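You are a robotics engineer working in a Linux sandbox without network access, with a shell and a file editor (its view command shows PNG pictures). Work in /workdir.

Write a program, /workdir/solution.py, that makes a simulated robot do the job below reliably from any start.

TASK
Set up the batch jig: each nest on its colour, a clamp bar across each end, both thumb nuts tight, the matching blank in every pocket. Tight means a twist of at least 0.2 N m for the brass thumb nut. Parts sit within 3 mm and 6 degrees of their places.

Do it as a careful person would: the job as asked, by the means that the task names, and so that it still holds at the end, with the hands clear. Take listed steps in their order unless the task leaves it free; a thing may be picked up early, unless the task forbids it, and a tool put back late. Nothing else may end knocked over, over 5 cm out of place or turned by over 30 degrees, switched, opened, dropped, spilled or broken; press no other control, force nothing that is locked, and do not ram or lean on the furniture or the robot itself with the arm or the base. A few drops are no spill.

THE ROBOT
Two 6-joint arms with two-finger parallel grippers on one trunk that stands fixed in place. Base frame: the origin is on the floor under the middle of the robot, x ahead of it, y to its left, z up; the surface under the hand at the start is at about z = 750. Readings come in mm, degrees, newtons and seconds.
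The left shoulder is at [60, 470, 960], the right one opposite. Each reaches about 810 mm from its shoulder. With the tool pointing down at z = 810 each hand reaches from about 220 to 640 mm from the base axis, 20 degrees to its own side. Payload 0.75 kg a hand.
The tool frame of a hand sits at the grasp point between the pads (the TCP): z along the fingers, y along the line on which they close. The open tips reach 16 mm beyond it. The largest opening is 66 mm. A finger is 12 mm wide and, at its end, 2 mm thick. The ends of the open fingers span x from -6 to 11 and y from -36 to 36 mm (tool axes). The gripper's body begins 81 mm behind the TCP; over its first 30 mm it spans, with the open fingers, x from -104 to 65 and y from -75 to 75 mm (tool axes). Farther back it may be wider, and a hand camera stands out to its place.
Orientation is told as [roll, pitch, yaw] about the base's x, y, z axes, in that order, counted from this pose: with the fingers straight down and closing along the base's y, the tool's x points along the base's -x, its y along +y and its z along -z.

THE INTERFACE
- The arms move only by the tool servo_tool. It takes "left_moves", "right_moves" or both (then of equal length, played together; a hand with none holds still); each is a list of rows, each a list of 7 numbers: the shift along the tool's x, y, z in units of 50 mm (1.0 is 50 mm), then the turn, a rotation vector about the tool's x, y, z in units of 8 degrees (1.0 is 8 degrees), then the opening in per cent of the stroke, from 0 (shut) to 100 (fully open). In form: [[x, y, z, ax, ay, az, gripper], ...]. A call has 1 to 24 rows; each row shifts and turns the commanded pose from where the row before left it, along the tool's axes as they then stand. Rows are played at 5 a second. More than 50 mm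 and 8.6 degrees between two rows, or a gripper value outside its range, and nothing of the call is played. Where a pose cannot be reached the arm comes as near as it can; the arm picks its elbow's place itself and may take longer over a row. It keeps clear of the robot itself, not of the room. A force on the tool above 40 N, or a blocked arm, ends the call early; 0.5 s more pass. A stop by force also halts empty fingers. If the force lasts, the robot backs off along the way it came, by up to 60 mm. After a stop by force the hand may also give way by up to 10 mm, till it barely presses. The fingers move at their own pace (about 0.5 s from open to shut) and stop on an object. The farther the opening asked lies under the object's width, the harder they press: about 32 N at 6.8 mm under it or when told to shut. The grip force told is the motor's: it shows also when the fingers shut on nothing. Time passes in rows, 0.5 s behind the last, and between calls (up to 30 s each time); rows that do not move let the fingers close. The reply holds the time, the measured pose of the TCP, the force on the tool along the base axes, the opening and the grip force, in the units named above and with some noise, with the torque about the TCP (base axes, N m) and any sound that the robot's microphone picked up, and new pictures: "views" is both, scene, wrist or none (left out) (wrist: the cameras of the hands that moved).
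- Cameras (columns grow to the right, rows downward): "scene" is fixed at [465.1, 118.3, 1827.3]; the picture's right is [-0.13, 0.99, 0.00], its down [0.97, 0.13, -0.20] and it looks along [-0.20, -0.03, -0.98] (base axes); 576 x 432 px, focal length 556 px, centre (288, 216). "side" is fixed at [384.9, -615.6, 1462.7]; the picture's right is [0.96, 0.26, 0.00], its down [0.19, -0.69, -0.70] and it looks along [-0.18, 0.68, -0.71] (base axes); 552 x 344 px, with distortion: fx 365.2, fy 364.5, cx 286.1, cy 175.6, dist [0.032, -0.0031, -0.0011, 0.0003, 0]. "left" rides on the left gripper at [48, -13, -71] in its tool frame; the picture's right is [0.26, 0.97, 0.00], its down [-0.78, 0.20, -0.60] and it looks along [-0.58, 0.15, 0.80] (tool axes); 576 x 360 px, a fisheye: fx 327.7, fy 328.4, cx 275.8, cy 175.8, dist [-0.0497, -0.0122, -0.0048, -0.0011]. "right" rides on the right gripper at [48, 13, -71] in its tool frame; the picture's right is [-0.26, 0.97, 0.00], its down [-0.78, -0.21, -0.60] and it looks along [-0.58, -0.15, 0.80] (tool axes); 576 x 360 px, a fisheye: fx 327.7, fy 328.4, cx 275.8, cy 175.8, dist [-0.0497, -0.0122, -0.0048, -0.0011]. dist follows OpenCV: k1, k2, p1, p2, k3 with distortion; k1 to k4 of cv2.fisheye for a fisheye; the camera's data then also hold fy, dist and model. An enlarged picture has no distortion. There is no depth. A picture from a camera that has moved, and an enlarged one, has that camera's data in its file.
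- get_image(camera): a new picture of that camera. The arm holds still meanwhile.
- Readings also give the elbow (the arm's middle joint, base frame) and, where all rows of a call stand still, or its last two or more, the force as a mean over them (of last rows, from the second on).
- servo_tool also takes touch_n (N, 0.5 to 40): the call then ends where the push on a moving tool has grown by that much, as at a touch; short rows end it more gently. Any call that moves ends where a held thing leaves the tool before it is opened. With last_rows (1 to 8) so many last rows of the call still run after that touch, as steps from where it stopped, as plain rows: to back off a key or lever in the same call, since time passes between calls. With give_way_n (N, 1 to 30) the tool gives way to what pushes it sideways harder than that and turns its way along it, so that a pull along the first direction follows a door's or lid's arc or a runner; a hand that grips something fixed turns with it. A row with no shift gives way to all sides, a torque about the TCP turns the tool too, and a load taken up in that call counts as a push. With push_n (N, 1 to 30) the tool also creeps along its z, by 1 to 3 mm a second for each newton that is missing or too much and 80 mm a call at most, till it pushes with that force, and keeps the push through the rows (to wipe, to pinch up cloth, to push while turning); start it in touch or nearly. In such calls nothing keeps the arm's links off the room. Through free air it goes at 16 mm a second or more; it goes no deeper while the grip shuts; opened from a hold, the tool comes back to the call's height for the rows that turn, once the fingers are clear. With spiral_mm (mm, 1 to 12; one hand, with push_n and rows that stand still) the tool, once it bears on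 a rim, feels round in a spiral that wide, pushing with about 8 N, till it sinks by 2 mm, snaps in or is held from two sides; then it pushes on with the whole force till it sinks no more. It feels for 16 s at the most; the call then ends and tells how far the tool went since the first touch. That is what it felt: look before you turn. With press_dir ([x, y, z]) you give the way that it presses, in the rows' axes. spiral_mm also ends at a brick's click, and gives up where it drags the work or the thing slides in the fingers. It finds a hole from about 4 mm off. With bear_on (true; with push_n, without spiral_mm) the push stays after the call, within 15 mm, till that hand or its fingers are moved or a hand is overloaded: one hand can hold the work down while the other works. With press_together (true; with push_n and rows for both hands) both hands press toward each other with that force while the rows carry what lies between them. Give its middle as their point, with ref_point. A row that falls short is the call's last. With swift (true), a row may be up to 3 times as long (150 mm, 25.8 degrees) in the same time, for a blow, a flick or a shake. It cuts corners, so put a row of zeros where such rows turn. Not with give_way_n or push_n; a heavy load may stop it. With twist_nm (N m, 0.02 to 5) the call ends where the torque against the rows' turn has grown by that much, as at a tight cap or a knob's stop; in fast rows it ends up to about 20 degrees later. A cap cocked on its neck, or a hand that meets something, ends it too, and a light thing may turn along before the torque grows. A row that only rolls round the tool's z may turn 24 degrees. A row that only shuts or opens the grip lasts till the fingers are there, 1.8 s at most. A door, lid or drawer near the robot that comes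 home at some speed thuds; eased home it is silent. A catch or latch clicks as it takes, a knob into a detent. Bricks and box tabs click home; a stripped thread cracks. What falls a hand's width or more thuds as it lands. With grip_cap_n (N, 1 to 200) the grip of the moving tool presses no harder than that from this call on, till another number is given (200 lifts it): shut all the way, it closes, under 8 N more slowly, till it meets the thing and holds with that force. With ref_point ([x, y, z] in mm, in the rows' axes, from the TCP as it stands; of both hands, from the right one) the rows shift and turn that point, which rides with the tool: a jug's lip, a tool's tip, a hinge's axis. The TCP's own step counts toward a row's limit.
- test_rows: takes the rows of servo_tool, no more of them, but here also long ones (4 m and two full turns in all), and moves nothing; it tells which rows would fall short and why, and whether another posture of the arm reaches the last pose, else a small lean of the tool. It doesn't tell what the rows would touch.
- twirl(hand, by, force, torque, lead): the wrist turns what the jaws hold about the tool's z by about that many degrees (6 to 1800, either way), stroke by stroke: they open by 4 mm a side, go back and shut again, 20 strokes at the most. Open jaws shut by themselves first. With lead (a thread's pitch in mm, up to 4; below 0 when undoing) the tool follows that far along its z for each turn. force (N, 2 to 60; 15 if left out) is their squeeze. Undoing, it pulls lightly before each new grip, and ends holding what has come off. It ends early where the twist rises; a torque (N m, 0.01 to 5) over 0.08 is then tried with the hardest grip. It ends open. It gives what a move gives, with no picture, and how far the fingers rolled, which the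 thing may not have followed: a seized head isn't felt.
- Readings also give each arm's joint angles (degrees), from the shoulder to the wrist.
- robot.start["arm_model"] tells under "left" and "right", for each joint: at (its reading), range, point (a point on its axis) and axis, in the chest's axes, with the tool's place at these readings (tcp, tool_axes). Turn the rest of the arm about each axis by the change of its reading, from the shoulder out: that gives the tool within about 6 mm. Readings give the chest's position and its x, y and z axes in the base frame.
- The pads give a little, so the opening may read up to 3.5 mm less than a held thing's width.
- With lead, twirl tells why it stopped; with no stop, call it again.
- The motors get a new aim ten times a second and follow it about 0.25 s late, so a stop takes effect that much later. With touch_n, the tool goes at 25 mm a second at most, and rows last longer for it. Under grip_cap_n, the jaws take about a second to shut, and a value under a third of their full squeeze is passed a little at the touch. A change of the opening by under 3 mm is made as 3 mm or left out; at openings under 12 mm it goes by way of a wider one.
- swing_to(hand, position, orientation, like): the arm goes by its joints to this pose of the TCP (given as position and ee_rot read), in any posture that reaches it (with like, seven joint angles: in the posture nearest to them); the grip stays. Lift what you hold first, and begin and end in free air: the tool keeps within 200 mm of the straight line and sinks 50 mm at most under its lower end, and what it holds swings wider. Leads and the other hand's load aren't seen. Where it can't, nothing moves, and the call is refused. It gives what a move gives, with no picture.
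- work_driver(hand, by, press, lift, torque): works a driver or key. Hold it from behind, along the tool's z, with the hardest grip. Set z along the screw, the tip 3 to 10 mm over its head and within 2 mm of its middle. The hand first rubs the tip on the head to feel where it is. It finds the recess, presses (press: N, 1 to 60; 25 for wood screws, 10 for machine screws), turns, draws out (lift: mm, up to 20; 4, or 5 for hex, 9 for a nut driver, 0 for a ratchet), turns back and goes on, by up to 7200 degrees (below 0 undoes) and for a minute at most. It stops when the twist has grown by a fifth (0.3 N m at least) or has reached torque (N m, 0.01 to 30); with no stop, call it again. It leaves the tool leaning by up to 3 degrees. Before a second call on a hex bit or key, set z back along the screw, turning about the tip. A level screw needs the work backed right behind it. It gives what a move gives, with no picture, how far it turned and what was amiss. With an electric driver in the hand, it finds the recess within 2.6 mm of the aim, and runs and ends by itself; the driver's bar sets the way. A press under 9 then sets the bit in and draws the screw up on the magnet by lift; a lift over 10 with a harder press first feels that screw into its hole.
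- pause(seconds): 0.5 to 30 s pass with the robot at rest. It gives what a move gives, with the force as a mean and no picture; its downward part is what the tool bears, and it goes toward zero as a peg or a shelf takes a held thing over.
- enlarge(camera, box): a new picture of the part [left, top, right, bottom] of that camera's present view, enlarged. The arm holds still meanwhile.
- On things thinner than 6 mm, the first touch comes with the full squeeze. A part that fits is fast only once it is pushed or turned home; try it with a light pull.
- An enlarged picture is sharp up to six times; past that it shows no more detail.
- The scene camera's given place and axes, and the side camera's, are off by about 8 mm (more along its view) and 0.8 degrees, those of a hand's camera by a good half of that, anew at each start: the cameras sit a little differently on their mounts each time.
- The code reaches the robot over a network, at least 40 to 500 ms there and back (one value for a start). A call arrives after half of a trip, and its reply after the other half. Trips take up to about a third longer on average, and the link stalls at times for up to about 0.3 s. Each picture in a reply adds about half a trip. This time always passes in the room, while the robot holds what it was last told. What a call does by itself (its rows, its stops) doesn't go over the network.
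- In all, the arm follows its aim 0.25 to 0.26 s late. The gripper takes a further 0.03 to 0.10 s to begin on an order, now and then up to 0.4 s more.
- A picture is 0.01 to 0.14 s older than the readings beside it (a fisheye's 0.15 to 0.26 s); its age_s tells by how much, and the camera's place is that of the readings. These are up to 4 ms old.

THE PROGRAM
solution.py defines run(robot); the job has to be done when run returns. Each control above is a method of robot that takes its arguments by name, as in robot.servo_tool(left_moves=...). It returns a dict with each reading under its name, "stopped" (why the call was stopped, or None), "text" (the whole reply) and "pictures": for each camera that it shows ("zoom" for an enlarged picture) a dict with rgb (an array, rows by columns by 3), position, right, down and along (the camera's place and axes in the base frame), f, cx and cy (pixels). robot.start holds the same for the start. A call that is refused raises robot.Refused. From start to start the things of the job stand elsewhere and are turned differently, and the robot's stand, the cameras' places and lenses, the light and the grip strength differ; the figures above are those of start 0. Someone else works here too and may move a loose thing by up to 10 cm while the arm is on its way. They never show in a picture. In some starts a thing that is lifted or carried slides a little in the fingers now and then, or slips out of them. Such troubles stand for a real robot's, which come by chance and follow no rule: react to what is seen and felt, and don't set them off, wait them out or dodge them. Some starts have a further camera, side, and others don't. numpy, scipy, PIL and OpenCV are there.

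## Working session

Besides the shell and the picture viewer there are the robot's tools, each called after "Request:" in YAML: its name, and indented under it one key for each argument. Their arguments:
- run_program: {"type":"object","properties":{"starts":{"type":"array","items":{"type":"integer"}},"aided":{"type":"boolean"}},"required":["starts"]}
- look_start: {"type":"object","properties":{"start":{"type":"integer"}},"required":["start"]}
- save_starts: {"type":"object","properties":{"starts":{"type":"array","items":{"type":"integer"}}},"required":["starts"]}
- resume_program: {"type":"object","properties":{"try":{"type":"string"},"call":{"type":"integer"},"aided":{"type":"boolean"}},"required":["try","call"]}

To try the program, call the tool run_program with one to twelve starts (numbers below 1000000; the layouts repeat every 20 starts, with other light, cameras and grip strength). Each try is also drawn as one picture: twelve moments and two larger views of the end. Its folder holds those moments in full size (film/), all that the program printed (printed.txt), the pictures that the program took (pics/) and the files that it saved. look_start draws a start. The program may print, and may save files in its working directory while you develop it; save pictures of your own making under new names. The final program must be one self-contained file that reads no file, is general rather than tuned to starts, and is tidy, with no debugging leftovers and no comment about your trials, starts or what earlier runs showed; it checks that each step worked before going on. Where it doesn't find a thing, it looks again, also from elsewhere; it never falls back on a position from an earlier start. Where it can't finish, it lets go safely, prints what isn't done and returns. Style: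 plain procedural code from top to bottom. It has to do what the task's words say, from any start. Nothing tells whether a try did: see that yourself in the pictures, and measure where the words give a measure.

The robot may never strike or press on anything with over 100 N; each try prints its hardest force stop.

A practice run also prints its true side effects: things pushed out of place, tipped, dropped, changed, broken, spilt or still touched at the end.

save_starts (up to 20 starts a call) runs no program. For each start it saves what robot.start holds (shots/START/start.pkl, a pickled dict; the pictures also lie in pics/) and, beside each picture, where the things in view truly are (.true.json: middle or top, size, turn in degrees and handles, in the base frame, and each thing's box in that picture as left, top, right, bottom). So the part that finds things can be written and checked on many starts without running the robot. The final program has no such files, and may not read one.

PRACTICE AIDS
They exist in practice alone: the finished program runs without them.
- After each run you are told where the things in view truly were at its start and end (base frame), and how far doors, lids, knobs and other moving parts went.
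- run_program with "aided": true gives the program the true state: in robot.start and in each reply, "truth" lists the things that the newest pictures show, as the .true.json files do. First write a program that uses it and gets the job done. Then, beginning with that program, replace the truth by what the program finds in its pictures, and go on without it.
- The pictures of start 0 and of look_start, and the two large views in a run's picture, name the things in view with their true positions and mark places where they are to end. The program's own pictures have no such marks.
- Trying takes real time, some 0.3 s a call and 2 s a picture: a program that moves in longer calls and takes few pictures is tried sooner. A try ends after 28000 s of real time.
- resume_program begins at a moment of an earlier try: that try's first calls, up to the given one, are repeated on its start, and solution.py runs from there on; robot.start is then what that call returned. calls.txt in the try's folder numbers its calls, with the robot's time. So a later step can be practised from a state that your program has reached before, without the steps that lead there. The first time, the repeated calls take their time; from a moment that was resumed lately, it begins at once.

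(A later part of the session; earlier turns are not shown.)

Request:
run_program:
  starts: [0]
  aided: true

```text
start 0: the program ran to its end; ended at 19 s after 17 calls; force stops 0; side effects: none; picture: runs/002_start0/film.png
truly, at the start (base frame, mm): jig plate middle [440.0, 190.0, 771.0], turned -90.0 degrees; red nest middle [387.0, 433.0, 755.0], turned 2.0 degrees; brass seal middle [340.0, 32.0, 762.0], turned 48.0 degrees; brass seal middle [305.0, -242.0, 762.0], turned -84.0 degrees; brass seal middle [451.0, -235.0, 762.0], turned 89.0 degrees; blue nest middle [427.0, 521.0, 755.0], turned -4.0 degrees; aluminium cube middle [340.0, -122.0, 762.0], turned -159.0 degrees; aluminium cube middle [355.0, -295.0, 762.0], turned -92.0 degrees; aluminium cube middle [315.0, -173.0, 762.0], turned 86.0 degrees; green nest middle [404.0, 363.0, 755.0], turned -3.0 degrees; copper hexagon middle [394.0, 3.0, 762.0], turned -178.0 degrees; copper hexagon middle [343.0, -38.0, 762.0], turned -83.0 degrees; copper hexagon middle [444.0, 14.0, 762.0], turned 176.0 degrees; clamp bar middle [467.0, -120.0, 755.0], turned 15.0 degrees; clamp bar middle [453.0, -179.0, 755.0], turned 6.0 degrees; brass thumb nut middle [325.0, 114.0, 760.0], turned -112.0 degrees
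truly, at the end (base frame, mm): jig plate middle [440.0, 190.0, 771.0], turned -90.0 degrees; red nest middle [387.0, 433.0, 755.0], turned 2.0 degrees; brass seal middle [340.0, 32.0, 762.0], turned 48.0 degrees; brass seal middle [305.0, -242.0, 762.0], turned -84.0 degrees; brass seal middle [451.0, -235.0, 762.0], turned 89.0 degrees; blue nest middle [427.0, 521.0, 755.0], turned -4.0 degrees; aluminium cube middle [340.0, -122.0, 762.0], turned -159.0 degrees; aluminium cube middle [355.0, -295.0, 762.0], turned -92.0 degrees; aluminium cube middle [315.0, -173.0, 762.0], turned 86.0 degrees; green nest middle [404.0, 363.0, 755.0], turned -3.0 degrees; copper hexagon middle [394.0, 3.0, 762.0], turned -178.0 degrees; copper hexagon middle [343.0, -38.0, 762.0], turned -83.0 degrees; copper hexagon middle [444.0, 14.0, 762.0], turned 176.0 degrees; clamp bar middle [467.0, -120.0, 755.0], turned 15.0 degrees; clamp bar middle [453.0, -179.0, 755.0], turned 6.0 degrees; brass thumb nut middle [325.0, 114.0, 760.0], turned -112.0 degrees
f, cx and cy of its own {'zoom': {'position': array([274. , 104.7, 896.4]), 'right': array([-0.2491,  0.9684,  0.006 ]), 'down': array([0.7786, 0.1965, 0.5959]), 'along': array([ 0.576 ,  0.1531, -0.803 ]), 'f': 1207.1, 'cx': 291.0, 'cy': 349.5, 'age_s': 0.163, 'rgb': (576, 576, 3)}}
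go left [400, 400, 860] 1.52
clock: 15.4
left_position: [398.0, 398.2, 855.7]
left_ee_rot: [-0.4, 0.7, 0.3]
left_wrist_force: [2.9, -0.5, -0.8]
left_moment: [-0.01, -0.01, 0.06]
left_finger_gap: 66.0
left_grip_force: 0.1
left_joint angles: [11.6, 10.7, 0.0, 118.2, 0.7, 51.8, 11.5]
left_elbow: [172.0, 447.0, 1244.1]
right_position: [250.3, -447.7, 1049.2]
right_ee_rot: [1.0, 0.5, 0.1]
right_wrist_force: [0.6, 1.0, 0.6]
right_moment: [0.0, -0.05, -0.03]
right_finger_gap: 66.0
right_grip_force: 0.2
right_joint angles: [5.6, -31.7, 0.0, 121.3, 1.0, 90.9, 5.5]
right_elbow: [-46.1, -480.1, 1247.1]
left joints allow a turn about the tool's z of: [180.0, -160.0]
chest position: [0.1, -0.0, 960.0]
chest axes: [[1.0, 0.0, 0.0], [0.0, 1.0, 0.0], [0.0, 0.0, 1.0]]
zoom left [100, 0, 450, 250] 0.66 1.25 times; it has an f, cx and cy of its own {'zoom': {'position': array([351.4, 384.5, 928. ]), 'right': array([-0.2607,  0.9654, -0.0039]), 'down': array([0.7826, 0.2137, 0.5847]), 'along': array([ 0.5653,  0.1494, -0.8112]), 'f': 408.2, 'cx': 289.6, 'cy': 378.9, 'age_s': 0.162, 'rgb': (576, 576, 3)}}
go right [450, -150, 850] 1.84
clock: 18.4
left_position: [397.5, 398.3, 855.8]
left_ee_rot: [-0.5, 0.7, 0.3]
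left_wrist_force: [1.2, -0.8, -0.7]
left_moment: [-0.03, -0.05, 0.04]
left_finger_gap: 66.0
left_grip_force: 0.0
left_joint angles: [11.6, 10.6, 0.0, 118.3, 0.8, 51.8, 11.4]
left_elbow: [172.0, 447.0, 1244.1]
right_position: [448.1, -157.6, 845.6]
right_ee_rot: [-0.3, 0.2, 0.0]
right_wrist_force: [-4.3, -2.5, 0.1]
right_moment: [0.03, 0.0, 0.03]
right_finger_gap: 66.0
right_grip_force: 0.1
right_joint angles: [38.9, 36.2, 0.0, 77.7, -0.1, 66.5, 38.9]
right_elbow: [235.1, -329.2, 1166.9]
right joints allow a turn about the tool's z of: [130.0, -210.0]
chest position: [0.1, -0.0, 960.0]
chest axes: [[1.0, 0.0, 0.0], [0.0, 1.0, 0.0], [0.0, 0.0, 1.0]]
zoom right [130, 0, 450, 250] 0.60 1.40 times; it has an f, cx and cy of its own {'zoom': {'position': array([ 402.2, -143.1,  916. ]), 'right': array([ 0.2553,  0.9669, -0.0063]), 'down': array([ 0.7775, -0.2015,  0.5958]), 'along': array([ 0.5748, -0.157 , -0.8031]), 'f': 457.7, 'cx': 255.0, 'cy': 389.5, 'age_s': 0.219, 'rgb': (576, 576, 3)}}
```

```bash
cd /workdir; ls -R runs/002_start0 | head -70; cut -c1-400 runs/002_start0/printed.txt | grep -v -e elbow -e chest -e grip_force -e finger_gap| head -120; cat runs/002_start0/calls.txt | cut -c1-200
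```

```text
runs/002_start0:
calls.txt
film
film.png
log0.pkl
pics
printed.txt
solution.py

runs/002_start0/film:
00_0s.png
01_0s.png
02_5s.png
03_5s.png
04_5s.png
05_11s.png
06_11s.png
07_18s.png
08_18s.png
09_18s.png
10_19s.png
11_19s.png

runs/002_start0/pics:
000_left.json
000_left.png
000_right.json
000_right.png
000_scene.json
000_scene.png
000_side.json
000_side.png
002_scene.json
002_scene.png
003_zoom.json
003_zoom.png
004_zoom.json
004_zoom.png
005_zoom.json
005_zoom.png
006_zoom.json
006_zoom.png
007_left.json
007_left.png
008_left.json
008_left.png
009_zoom.json
009_zoom.png
010_left.json
010_left.png
012_zoom.json
012_zoom.png
013_left.json
013_left.png
014_zoom.json
014_zoom.png
015_left.json
015_left.png
016_zoom.json
016_zoom.png
017_right.json
017_right.png
019_zoom.json
019_zoom.png
['Refused', '_answer', '_n', 'start']
[{'name': 'jig plate', 'centre': [440.0, 190.0, 771.0], 'size': [226.0, 156.0, 42.0], 'yaw': -90.0, 'tilt': 0, 'foot_top_z': [750.0, 792.0]}, {'name': 'red nest', 'centre': [387.0, 433.0, 755.0], 'size': [196.0, 41.0, 10.0], 'yaw': 2.0, 'tilt': 0, 'foot_top_z': [750.0, 760.0]}, {'name': 'brass seal', 'centre': [340.0, 32.0, 762.0], 'size': [27.0, 27.0, 24.0], 'yaw': 48.0, 'tilt': 0, 'foot_top_z': 
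go left [250, 560, 1050] 1.34
clock: 2.8
left_position: [247.9, 558.4, 1041.6]
left_ee_rot: [-1.1, 0.4, -0.1]
left_wrist_force: [0.3, -1.0, -1.1]
left_moment: [0.05, 0.01, 0.06]
left_joint angles: [-26.0, -28.2, 0.0, 120.3, 0.8, 88.7, -26.2]
right_position: [275.6, -89.1, 1062.9]
right_ee_rot: [-1.3, 0.4, 0.3]
right_wrist_force: [0.0, 0.1, 1.9]
right_moment: [0.02, 0.01, 0.05]
right_joint angles: [60.6, 16.9, 0.0, 66.8, -0.2, 97.6, 60.2]
left joints allow a turn about the tool's z of: [140.0, -200.0]
go right [250, -450, 1050] 1.61
clock: 5.5
left_position: [248.2, 558.9, 1042.5]
left_ee_rot: [-1.2, 0.2, 0.0]
left_wrist_force: [-0.8, -0.9, -1.7]
left_moment: [0.02, -0.01, 0.05]
left_joint angles: [-26.3, -28.2, 0.0, 120.2, 1.0, 88.8, -26.3]
right_position: [251.6, -447.3, 1050.3]
right_ee_rot: [0.9, 0.3, 0.0]
right_wrist_force: [2.1, 0.7, 1.4]
right_moment: [0.01, -0.04, -0.05]
right_joint angles: [5.8, -31.6, 0.0, 121.0, 0.9, 90.8, 5.7]
right joints allow a turn about the tool's z of: [170.0, -180.0]
[{'name': 'jig plate', 'centre': [440.0, 190.0, 771.0], 'size': [226.0, 156.0, 42.0], 'yaw': -90.0, 'tilt': 0, 'foot_top_z': [750.0, 792.0]}, {'name': 'red nest', 'centre': [387.0, 433.0, 755.0], 'size': [196.0, 41.0, 10.0], 'yaw': 2.0, 'tilt': 0, 'foot_top_z': [750.0, 760.0]}, {'name': 'brass seal', 'centre': [340.0, 32.0, 762.0], 'size': [27.0, 27.0, 24.0], 'yaw': 48.0, 'tilt': 0, 'foot_top_z': 
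zoom scene [250, 265, 390, 370] 0.34 4.11 times; it has an f, cx and cy of its own {'zoom': {'position': array([ 465.1,  118.3, 1827.3]), 'right': array([-0.1289,  0.9917,  0.    ]), 'down': array([ 0.9719,  0.1264, -0.1987]), 'along': array([-0.197 , -0.0256, -0.9801]), 'f': 2288.0, 'cx': 156.3, 'cy': -201.6, 'age_s': 0.096, 'rgb': (432, 576, 3)}}
zoom scene [380, 250, 530, 395] 0.35 2.98 times; it has an f, cx and cy of its own {'zoom': {'position': array([ 465.1,  118.3, 1827.3]), 'right': array([-0.1289,  0.9917,  0.    ]), 'down': array([ 0.9719,  0.1264, -0.1987]), 'along': array([-0.197 , -0.0256, -0.9801]), 'f': 1656.8, 'cx': -209.5, 'cy': -101.3, 'age_s': 0.099, 'rgb': (432, 576, 3)}}
zoom scene [60, 215, 200, 355] 0.33 3.09 times; it has an f, cx and cy of its own {'zoom': {'position': array([ 465.1,  118.3, 1827.3]), 'right': array([-0.1289,  0.9917,  0.    ]), 'down': array([ 0.9719,  0.1264, -0.1987]), 'along': array([-0.197 , -0.0256, -0.9801]), 'f': 1716.0, 'cx': 775.5, 'cy': 3.1, 'age_s': 0.115, 'rgb': (432, 576, 3)}}
zoom scene [190, 230, 310, 325] 0.32 4.55 times; it has an f, cx and cy of its own {'zoom': {'position': array([ 465.1,  118.3, 1827.3]), 'right': array([-0.1289,  0.9917,  0.    ]), 'down': array([ 0.9719,  0.1264, -0.1987]), 'along': array([-0.197 , -0.0256, -0.9801]), 'f': 2528.8, 'cx': 460.8, 'cy': -63.7, 'age_s': 0.098, 'rgb': (432, 576, 3)}}
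go left [420, 190, 900] 2.02
clock: 8.9
left_position: [419.2, 195.6, 900.7]
left_ee_rot: [1.2, 0.1, -0.3]
left_wrist_force: [-1.8, 2.4, -0.1]
left_moment: [-0.07, 0.02, -0.05]
left_joint angles: [37.7, 23.8, 0.0, 87.7, -0.9, 69.3, 37.7]
right_position: [251.1, -447.5, 1049.8]
right_ee_rot: [1.0, 0.4, 0.1]
right_wrist_force: [2.2, 1.1, 0.4]
right_moment: [-0.05, -0.01, 0.0]
right_joint angles: [5.7, -31.7, 0.0, 121.1, 1.0, 90.8, 5.5]
left joints allow a turn about the tool's z of: [210.0, -130.0]
go left [420, 190, 900] 0.98
clock: 9.8
left_position: [422.8, 190.6, 900.5]
left_ee_rot: [0.4, 0.0, 0.1]
left_wrist_force: [-2.7, 2.2, -0.3]
left_moment: [0.02, -0.02, -0.03]
left_joint angles: [37.7, 24.5, 0.0, 86.6, -0.3, 69.1, 37.9]
right_position: [250.8, -447.6, 1049.6]
right_ee_rot: [1.0, 0.4, 0.1]
right_wrist_force: [2.3, 0.1, 0.7]
right_moment: [-0.02, -0.01, -0.05]
right_joint angles: [5.7, -31.7, 0.0, 121.1, 1.0, 90.8, 5.5]
left joints allow a turn about the tool's z of: [210.0, -130.0]
zoom left [100, 0, 450, 250] 0.71 1.25 times; it has an f, cx and cy of its own {'zoom': {'position': array([375.5, 176.1, 971.8]), 'right': array([-0.2577,  0.9663,  0.0063]), 'down': array([0.7752, 0.2028, 0.5982]), 'along': array([ 0.5767,  0.159 , -0.8013]), 'f': 408.2, 'cx': 289.6, 'cy': 378.9, 'age_s': 0.156, 'rgb': (576, 576, 3)}}
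go left [440, 272, 830] 1.27
clock: 11.2
left_position: [446.3, 266.2, 835.7]
left_ee_rot: [-0.6, -0.8, 0.4]
left_wrist_force: [0.8, -0.8, 2.0]
left_moment: [0.05, 0.02, 0.03]
left_joint angles: [27.7, 25.9, 0.0, 98.2, 0.2, 54.9, 28.0]
right_position: [250.7, -447.6, 1049.5]
right_ee_rot: [1.0, 0.4, 0.1]
right_wrist_force: [1.4, 0.7, 0.3]
right_moment: [-0.01, 0.0, -0.01]
right_joint angles: [5.7, -31.7, 0.0, 121.2, 1.0, 90.8, 5.5]
left joints allow a turn about the tool's z of: [200.0, -140.0]
zoom left [180, 100, 380, 260] 0.74 2.70 times; it has an f, cx and cy of its own {'zoom': {'position': array([398. , 252.9, 906. ]), 'right': array([-0.2595,  0.9656, -0.0156]), 'down': array([0.7655, 0.2155, 0.6063]), 'along': array([ 0.5889,  0.1454, -0.7951]), 'f': 884.9, 'cx': 274.5, 'cy': 275.1, 'age_s': 0.184, 'rgb': (576, 576, 3)}}
go left [325, 114, 830] 1.36
clock: 13.0
left_position: [321.2, 118.9, 824.2]
left_ee_rot: [0.3, 0.1, -0.4]
left_wrist_force: [-2.5, 4.2, 0.2]
left_moment: [-0.01, 0.01, -0.02]
left_joint angles: [53.4, 28.0, 0.0, 97.2, -0.1, 55.1, 53.0]
right_position: [250.5, -447.7, 1049.3]
right_ee_rot: [1.0, 0.4, 0.1]
right_wrist_force: [2.1, 0.3, 0.3]
right_moment: [-0.04, 0.01, -0.05]
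right_joint angles: [5.6, -31.7, 0.0, 121.2, 1.0, 90.8, 5.5]
left joints allow a turn about the tool's z of: [220.0, -120.0]
zoom left [200, 100, 350, 220] 0.63 3.68 times; it has an f, cx and cy of its own {'zoom': {'position': array([274. , 104.7, 896.4]), 'right': array([-0.2491,  0.9684,  0.006 ]), 'down': array([0.7786, 0.1965, 0.5959]), 'along': array([ 0.576 ,  0.1531, -0.803 ]), 'f': 1207.1, 'cx': 291.0, 'cy': 349.5, 'age_s': 0.163, 'rgb': (576, 576, 3)}}
go left [400, 400, 860] 1.52
clock: 15.4
left_position: [398.0, 398.2, 855.7]
left_ee_rot: [-0.4, 0.7, 0.3]
left_wrist_force: [2.9, -0.5, -0.8]
left_moment: [-0.01, -0.01, 0.06]
left_joint angles: [11.6, 10.7, 0.0, 118.2, 0.7, 51.8, 11.5]
right_position: [250.3, -447.7, 1049.2]
right_ee_rot: [1.0, 0.5, 0.1]
right_wrist_force: [0.6, 1.0, 0.6]
right_moment: [0.0, -0.05, -0.03]
right_joint angles: [5.6, -31.7, 0.0, 121.3, 1.0, 90.9, 5.5]
left joints allow a turn about the tool's z of: [180.0, -160.0]
zoom left [100, 0, 450, 250] 0.66 1.25 times; it has an f, cx and cy of its own {'zoom': {'position': array([351.4, 384.5, 928. ]), 'right': array([-0.2607,  0.9654, -0.0039]), 'down': array([0.7826, 0.2137, 0.5847]), 'along': array([ 0.5653,  0.1494, -0.8112]), 'f': 408.2, 'cx': 289.6, 'cy': 378.9, 'age_s': 0.162, 'rgb': (576, 576, 3)}}
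go right [450, -150, 850] 1.84
clock: 18.4
left_position: [397.5, 398.3, 855.8]
left_ee_rot: [-0.5, 0.7, 0.3]
left_wrist_force: [1.2, -0.8, -0.7]
left_moment: [-0.03, -0.05, 0.04]
left_joint angles: [11.6, 10.6, 0.0, 118.3, 0.8, 51.8, 11.4]
right_position: [448.1, -157.6, 845.6]
right_ee_rot: [-0.3, 0.2, 0.0]
right_wrist_force: [-4.3, -2.5, 0.1]
right_moment: [0.03, 0.0, 0.03]
right_joint angles: [38.9, 36.2, 0.0, 77.7, -0.1, 66.5, 38.9]
right joints allow a turn about the tool's z of: [130.0, -210.0]
zoom right [130, 0, 450, 250] 0.60 1.40 times; it has an f, cx and cy of its own {'zoom': {'position': array([ 402.2, -143.1,  916. ]), 'right': array([ 0.2553,  0.9669, -0.0063]), 'down': array([ 0.7775, -0.2015,  0.5958]), 'along': array([ 0.5748, -0.157 , -0.8031]), 'f': 457.7, 'cx': 255.0, 'cy': 389.5, 'age_s': 0.219, 'rgb': (576, 576, 3)}}
1 2.8 s servo_tool
2 5.5 s servo_tool
3 5.6 s enlarge
4 5.8 s enlarge
5 5.9 s enlarge
6 6.1 s enlarge
7 8.9 s servo_tool
8 9.8 s servo_tool
9 10.0 s enlarge
10 11.2 s servo_tool
11 11.4 s enlarge
12 13.0 s servo_tool
13 13.2 s enlarge
14 15.4 s servo_tool
15 15.6 s enlarge
16 18.4 s servo_tool
17 18.6 s enlarge
```

View /workdir/runs/002_start0/film.png

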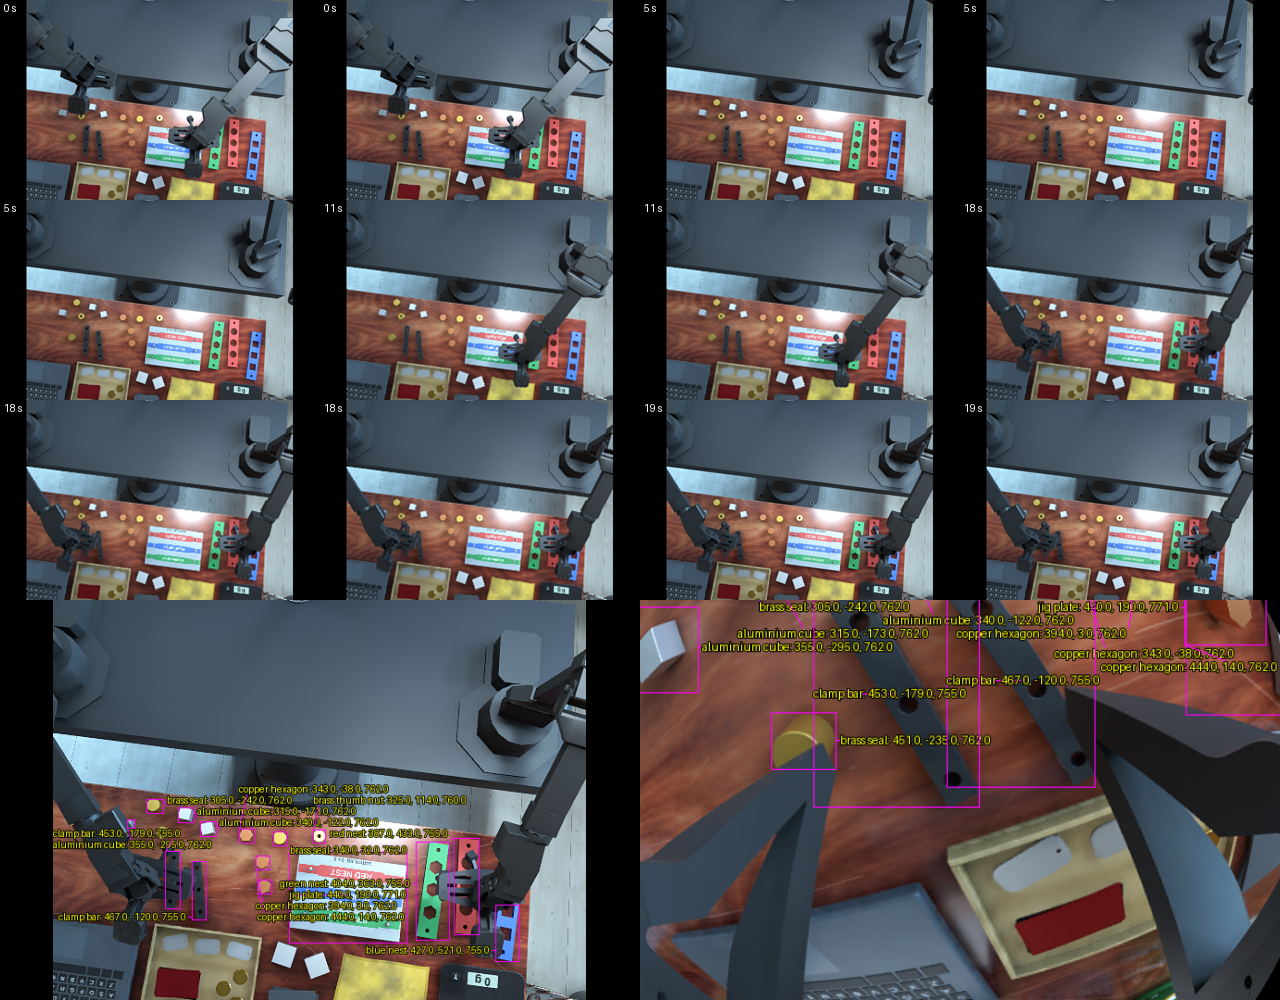

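```bash
cd /workdir; cat > tools/mont.py <<'E'
import sys, numpy as np
from PIL import Image, ImageDraw
# mont.py out cols scale files...
out,cols,sc=sys.argv[1],int(sys.argv[2]),float(sys.argv[3]); fs=sys.argv[4:]
ims=[Image.open(f).convert('RGB') for f in fs]
ims=[i.resize((int(i.width*sc),int(i.height*sc)),Image.LANCZOS) for i in ims]
w=max(i.width for i in ims); h=max(i.height for i in ims)
M=Image.new('RGB',(w*cols,h*((len(ims)+cols-1)//cols)))
for k,(i,f) in enumerate(zip(ims,fs)):
    ImageDraw.Draw(i).text((3,3),f.split('/')[-1],fill=(255,255,0)); M.paste(i,(w*(k%cols),h*(k//cols)))
M.save(out)
E
P=runs/002_start0/pics; python3 tools/mont.py view/a.png 2 1.3 $P/00[3-6]_zoom.png; python3 tools/mont.py view/b.png 3 1 $P/009_zoom.png $P/012_zoom.png $P/014_zoom.png $P/016_zoom.png $P/019_zoom.png $P/010_left.png
```

```text
(no output)
```

View /workdir/view/a.png

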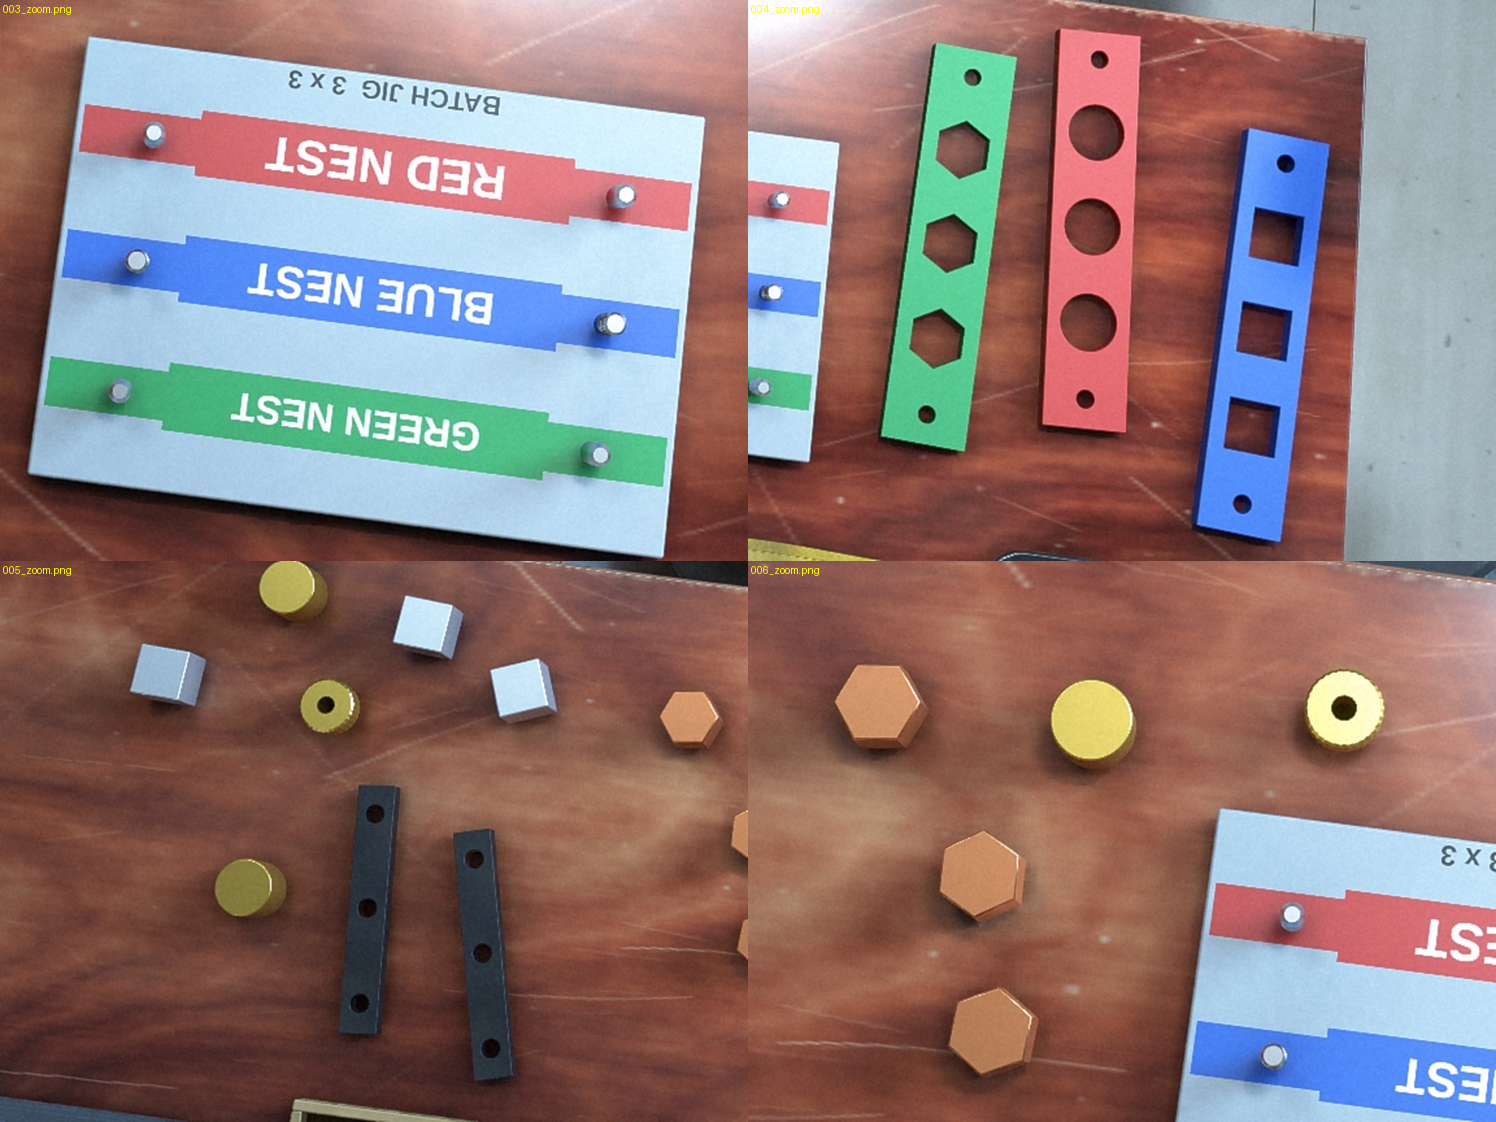

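View /workdir/view/b.png

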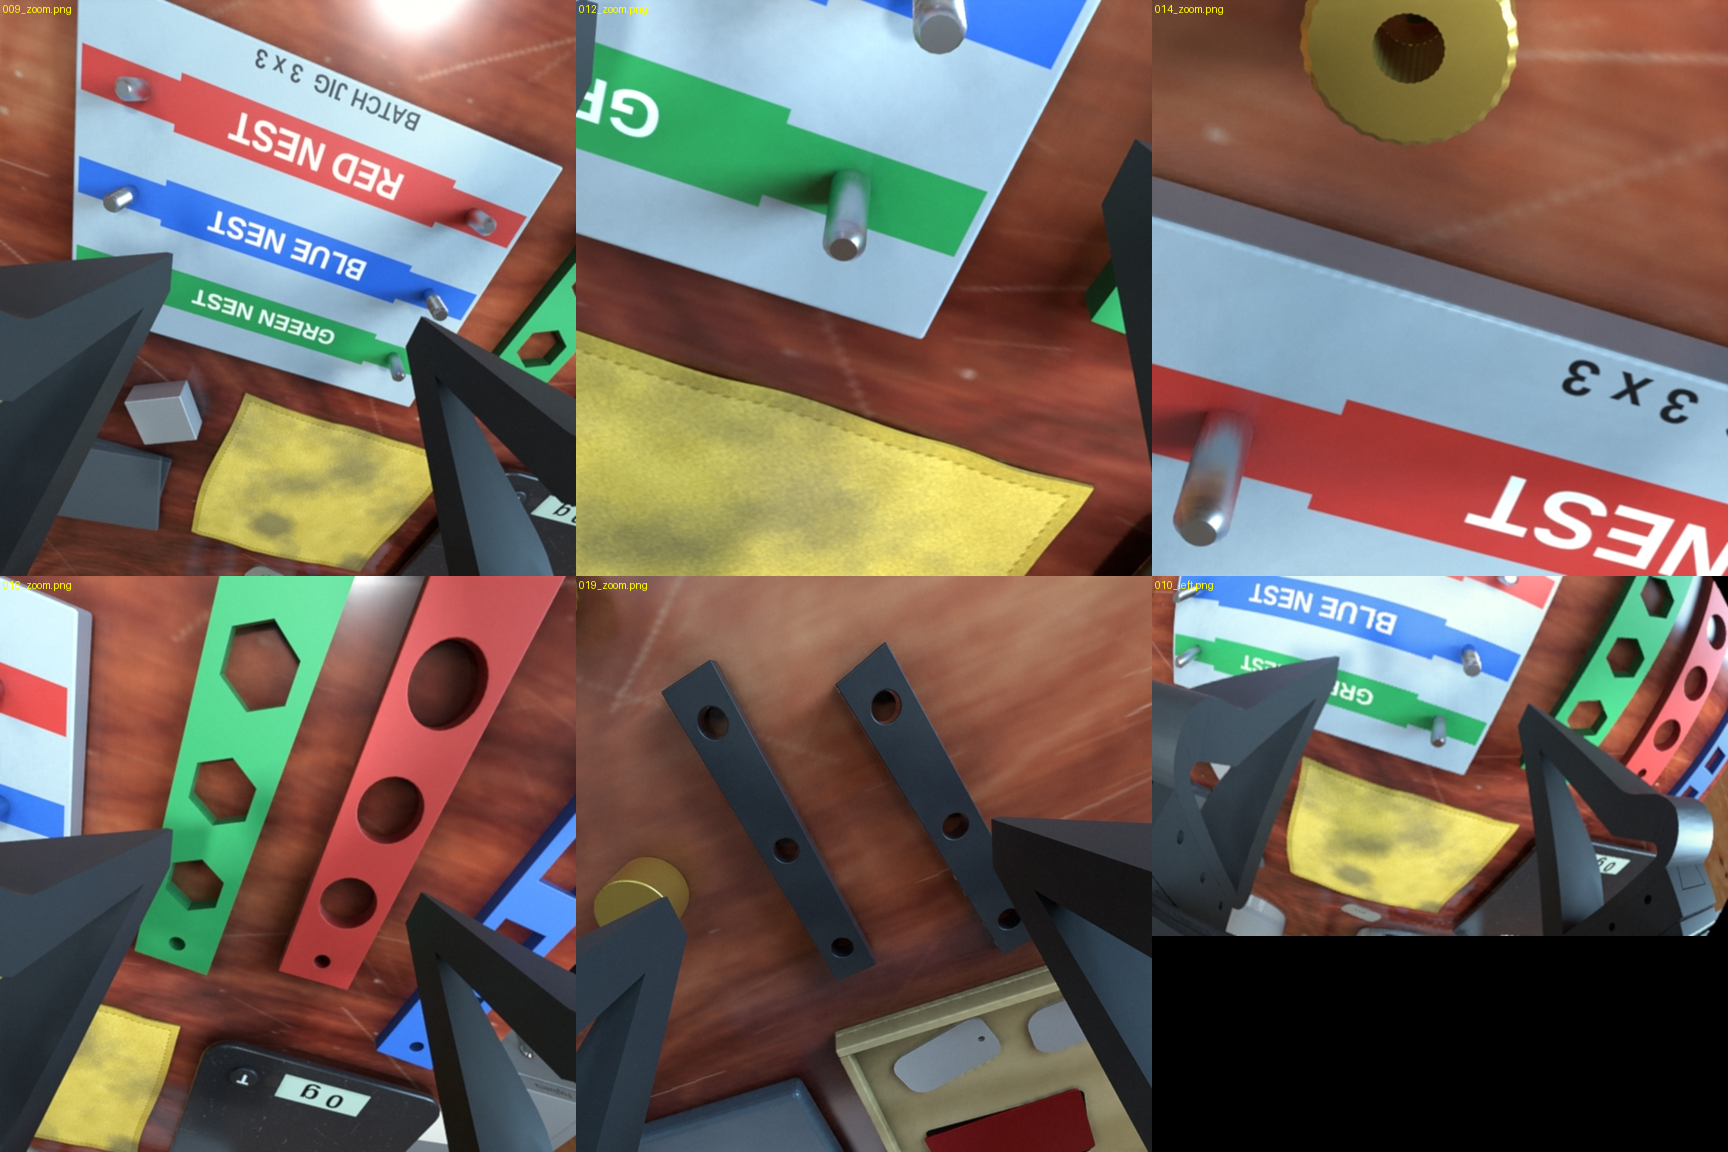

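```bash
cd /workdir; cat > tools/common.py <<'E'
import json, numpy as np, cv2, pickle
from PIL import Image
from scipy.spatial.transform import Rotation as Rot
def loadpic(f):
    d=json.load(open(f[:-4]+'.json')); d['rgb']=np.array(Image.open(f).convert('RGB'))
    for k in ('position','right','down','along'): d[k]=np.array(d[k],float)
    return d
def proj(d,P):
    P=np.asarray(P,float)-d['position']; x,y,z=P@d['right'],P@d['down'],P@d['along']
    if d.get('model')=='fisheye':
        r=np.hypot(x,y); t=np.arctan2(r,z); k=d['dist']; t2=t*t
        s=t*(1+t2*(k[0]+t2*(k[1]+t2*(k[2]+t2*k[3]))))/np.maximum(r,1e-9); a,b=x*s,y*s
    else: a,b=x/z,y/z
    return np.stack([d['f']*a+d['cx'],d.get('fy',d['f'])*b+d['cy']],-1)
def rectify(d,c,z,size,res,yaw=0):
    u=(np.arange(int(size[0]/res))+.5)*res-size[0]/2; v=(np.arange(int(size[1]/res))+.5)*res-size[1]/2
    U,V=np.meshgrid(u,-v); a=np.radians(yaw)
    P=np.stack([c[0]+U*np.cos(a)-V*np.sin(a),c[1]+U*np.sin(a)+V*np.cos(a),U*0+z],-1)
    q=proj(d,P).astype(np.float32)
    return cv2.remap(d['rgb'],q[...,0],q[...,1],cv2.INTER_CUBIC)
E
cat > solution.py <<'E'
import numpy as np, time, pickle, cv2
from scipy.spatial.transform import Rotation as Rot
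R0=np.diag([-1.,1,-1])
def pose(r,h):
    return np.array(r[h+'_position'],float), Rot.from_euler('xyz',r[h+'_ee_rot'],degrees=True).as_matrix()@R0
def rows_to(p,R,p1,R1,g,step=40,ang=8):
    rv=Rot.from_matrix(R.T@R1).as_rotvec()
    n=int(max(1,np.ceil(np.linalg.norm(p1-p)/step),np.ceil(np.degrees(np.linalg.norm(rv))/ang)))
    out=[]
    for i in range(n):
        d=R.T@(p1-p)/n
        out.append([*(d/50),*(np.degrees(rv)/n/8),g]); R=R@Rot.from_rotvec(rv/n).as_matrix()
    return [[float(x) for x in r] for r in out]
def down(yaw,lean=0): return Rot.from_euler('z',yaw,degrees=True).as_matrix()@Rot.from_euler('y',-lean,degrees=True).as_matrix()@R0
def proj(d,P):
    P=np.asarray(P,float)-d['position']; x,y,z=P@d['right'],P@d['down'],P@d['along']
    if d.get('model')=='fisheye':
        r=np.hypot(x,y); t=np.arctan2(r,z); k=d['dist']; t2=t*t
        s=t*(1+t2*(k[0]+t2*(k[1]+t2*(k[2]+t2*k[3]))))/np.maximum(r,1e-9); a,b=x*s,y*s
    else: a,b=x/z,y/z
    return np.stack([d['f']*a+d['cx'],d.get('fy',d['f'])*b+d['cy']],-1)
def run(robot):
    r=robot.start
    log=[]
    cmd={h:pose(r,h) for h in ('left','right')}
    def go(h,p1,R1,g=100,**k):
        nonlocal r
        p,R=cmd[h]
        rows=rows_to(p,R,np.array(p1,float),R1,g)
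        while len(rows)>24:
            robot.servo_tool(**{h+'_moves':rows[:24]},views='none'); rows=rows[24:]
        r=robot.servo_tool(**{h+'_moves':rows},**k)
        cmd[h]=(np.array(p1,float),R1)
        pm,Rm=pose(r,h)
        print('go',h,p1,'err',np.round(pm-p1,1),np.round(Rot.from_matrix(Rm@R1.T).as_rotvec(degrees=True),1),r['stopped'],r[h+'_joint angles']); log.append(r)
    def zoom(c,P,w):
        d=r['pictures'][c]
        u,v=proj(d,P); H,W=d['rgb'].shape[:2]
        u=np.clip(u,w/2,W-w/2); v=np.clip(v,w/2,H-w/2)
        z=robot.enlarge(camera=c,box=[int(u-w/2),int(v-w/2),int(u+w/2),int(v+w/2)]); print('zoom',c,P,z['text']); log.append(z)
    go('left',[250,560,1050],down(0),views='none')
    go('right',[250,-450,1050],down(0),views='both')
    for P in ([387,433,760],[427,521,760],[404,363,760],[330,433,760],[380,521,760],[350,363,760],[467,-120,760],[340,-122,774],[340,32,774],[394,3,774],[325,114,771]): zoom('scene',P,72)
    # side-on views
    go('left',[300,273,850],down(0,35),views='wrist'); go('left',[345,273,815],down(0,35),views='wrist')
    zoom('left',[394,273,777],130); zoom('left',[440,273,777],110)
    go('left',[300,273,870],down(0,35),views='none')
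    go('left',[300,114,850],down(0,35),views='none');go('left',[290,114,795],down(0,40),views='wrist')
    zoom('left',[325,114,760],130)
    go('left',[290,114,900],down(0,0),views='none')
    # gripper seen by other hand
    go('left',[330,0,900],down(0,0),views='both')
    go('right',[330,-250,950],down(90,50),views='both')
    zoom('right',[330,0,980],300)
    go('left',[330,0,900],down(90,0),views='both')
    zoom('right',[330,0,980],300)
    zoom('side',[330,0,980],150)
    go('left',[330,0,900],down(90,0),g=36,views='both')
    zoom('right',[330,0,930],150)
    zoom('left',[330,0,900],200)
    go('left',[330,0,900],down(90,0),g=0,views='both')
    zoom('left',[330,0,900],200)
    pickle.dump(log,open('log0.pkl','wb'))
E
```

```text
(no output)
```

Request:
run_program:
  starts: [0]

```text
start 0: the program crashed; ended at 25 s after 26 calls; force stops 0; side effects: none; picture: runs/003_start0/film.png
truly, at the start (base frame, mm): jig plate middle [440.0, 190.0, 771.0], turned -90.0 degrees; red nest middle [387.0, 433.0, 755.0], turned 2.0 degrees; brass seal middle [340.0, 32.0, 762.0], turned 48.0 degrees; brass seal middle [305.0, -242.0, 762.0], turned -84.0 degrees; brass seal middle [451.0, -235.0, 762.0], turned 89.0 degrees; blue nest middle [427.0, 521.0, 755.0], turned -4.0 degrees; aluminium cube middle [340.0, -122.0, 762.0], turned -159.0 degrees; aluminium cube middle [355.0, -295.0, 762.0], turned -92.0 degrees; aluminium cube middle [315.0, -173.0, 762.0], turned 86.0 degrees; green nest middle [404.0, 363.0, 755.0], turned -3.0 degrees; copper hexagon middle [394.0, 3.0, 762.0], turned -178.0 degrees; copper hexagon middle [343.0, -38.0, 762.0], turned -83.0 degrees; copper hexagon middle [444.0, 14.0, 762.0], turned 176.0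 degrees; clamp bar middle [467.0, -120.0, 755.0], turned 15.0 degrees; clamp bar middle [453.0, -179.0, 755.0], turned 6.0 degrees; brass thumb nut middle [325.0, 114.0, 760.0], turned -112.0 degrees
truly, at the end (base frame, mm): jig plate middle [440.0, 190.0, 771.0], turned -90.0 degrees; red nest middle [387.0, 433.0, 755.0], turned 2.0 degrees; brass seal middle [340.0, 32.0, 762.0], turned 48.0 degrees; brass seal middle [305.0, -242.0, 762.0], turned -84.0 degrees; brass seal middle [451.0, -235.0, 762.0], turned 89.0 degrees; blue nest middle [427.0, 521.0, 755.0], turned -4.0 degrees; aluminium cube middle [340.0, -122.0, 762.0], turned -159.0 degrees; aluminium cube middle [355.0, -295.0, 762.0], turned -92.0 degrees; aluminium cube middle [315.0, -173.0, 762.0], turned 86.0 degrees; green nest middle [404.0, 363.0, 755.0], turned -3.0 degrees; copper hexagon middle [394.0, 3.0, 762.0], turned -178.0 degrees; copper hexagon middle [343.0, -38.0, 762.0], turned -83.0 degrees; copper hexagon middle [444.0, 14.0, 762.0], turned 176.0 degrees; clamp bar middle [467.0, -120.0, 755.0], turned 15.0 degrees; clamp bar middle [453.0, -179.0, 755.0], turned 6.0 degrees; brass thumb nut middle [325.0, 114.0, 760.0], turned -112.0 degrees
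 an f, cx and cy of its own
zoom scene [427, 521, 760] 6.00 times; it has an f, cx and cy of its own
zoom scene [404, 363, 760] 6.00 times; it has an f, cx and cy of its own
zoom scene [330, 433, 760] 6.00 times; it has an f, cx and cy of its own
zoom scene [380, 521, 760] 6.00 times; it has an f, cx and cy of its own
zoom scene [350, 363, 760] 6.00 times; it has an f, cx and cy of its own
zoom scene [467, -120, 760] 6.00 times; it has an f, cx and cy of its own
zoom scene [340, -122, 774] 6.00 times; it has an f, cx and cy of its own
zoom scene [340, 32, 774] 6.00 times; it has an f, cx and cy of its own
zoom scene [394, 3, 774] 6.00 times; it has an f, cx and cy of its own
zoom scene [325, 114, 771] 6.00 times; it has an f, cx and cy of its own
go left [300, 273, 850] err [-0.8  2.5  2.6] [-0.2  0.1  0.3] None [57.3, -0.6, 0.0, 145.0, -64.8, 32.0, 113.3]
go left [345, 273, 815] err [-0.7  0.4  2.8] [-0.1 -0.  -0.1] None [49.1, 10.6, 0.0, 140.4, -81.1, 25.9, 123.5]
zoom left [394, 273, 777] 4.11 times; it has an f, cx and cy of its own
zoom left [440, 273, 777] 5.03 times; it has an f, cx and cy of its own
go left [300, 273, 870] err [ 4.9 -3.1  3.3] [-0.4 -0.8  0.2] None [57.3, -3.4, 0.0, 142.8, -59.6, 34.6, 106.4]
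go left [300, 114, 850] err [4.3 3.3 0.8] [ 0.  -0.7  0.4] None [70.1, 20.2, 0.0, 113.7, -50.6, 45.3, 107.0]
go left [290, 114, 795] err [ 5.9 -1.6  6.7] [-0.4 -0.6  0.5] None [73.5, 28.5, 0.0, 115.2, -64.2, 43.9, 125.5]
zoom left [325, 114, 760] 3.83 times; it has an f, cx and cy of its own
go left [290, 114, 900] err [-0.5  4.9 -8.2] [ 1.4 -0.1  0.1] None [57.2, 19.1, 0.0, 97.1, -0.9, 64.9, 57.6]
go left [330, 0, 900] err [ 1.8  5.4 -1.7] [ 0.6 -0.2  0.1] None [59.8, 41.5, 0.0, 57.6, -0.4, 81.3, 59.9]
go right [330, -250, 950] err [-2.7 -0.7  0.3] [ 0.3  0.4 -0.2] None [13.8, -3.7, 0.0, 131.9, 62.4, 57.5, -114.5]
zoom right [330, 0, 980] 1.43 times; it has an f, cx and cy of its own
go left [330, 0, 900] err [ 3.   2.7 -0.8] [ 0.5 -0.2 -0.3] None [59.9, 42.1, 0.0, 56.3, -0.4, 81.9, 149.6]
Traceback (most recent call last):
  File "solution.py", line 56, in run
    zoom('right',[330,0,980],300)
    ~~~~^^^^^^^^^^^^^^^^^^^^^^^^^
  File "solution.py", line 37, in zoom
    d=r['pictures'][c]
      ~~~~~~~~~~~~~^^^
KeyError: 'right'
```

```bash
cd /workdir; P=runs/003_start0/pics; ls $P | grep png | tr '\n' ' '; python3 tools/mont.py view/a.png 3 1 $(ls $P/*zoom.png | tail -4) $(ls $P/*side.png | tail -1) $(ls $P/*right.png | tail -1) $(ls $P/*scene.png | tail -1)
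```

```text
000_left.png 000_right.png 000_scene.png 000_side.png 002_right.png 002_scene.png 003_zoom.png 004_zoom.png 005_zoom.png 006_zoom.png 007_zoom.png 008_zoom.png 009_zoom.png 010_zoom.png 011_zoom.png 012_zoom.png 013_zoom.png 014_left.png 015_left.png 017_zoom.png 018_zoom.png 021_left.png 022_zoom.png 025_left.png 025_scene.png 026_right.png 026_scene.png 027_zoom.png 028_left.png 028_scene.png 
```

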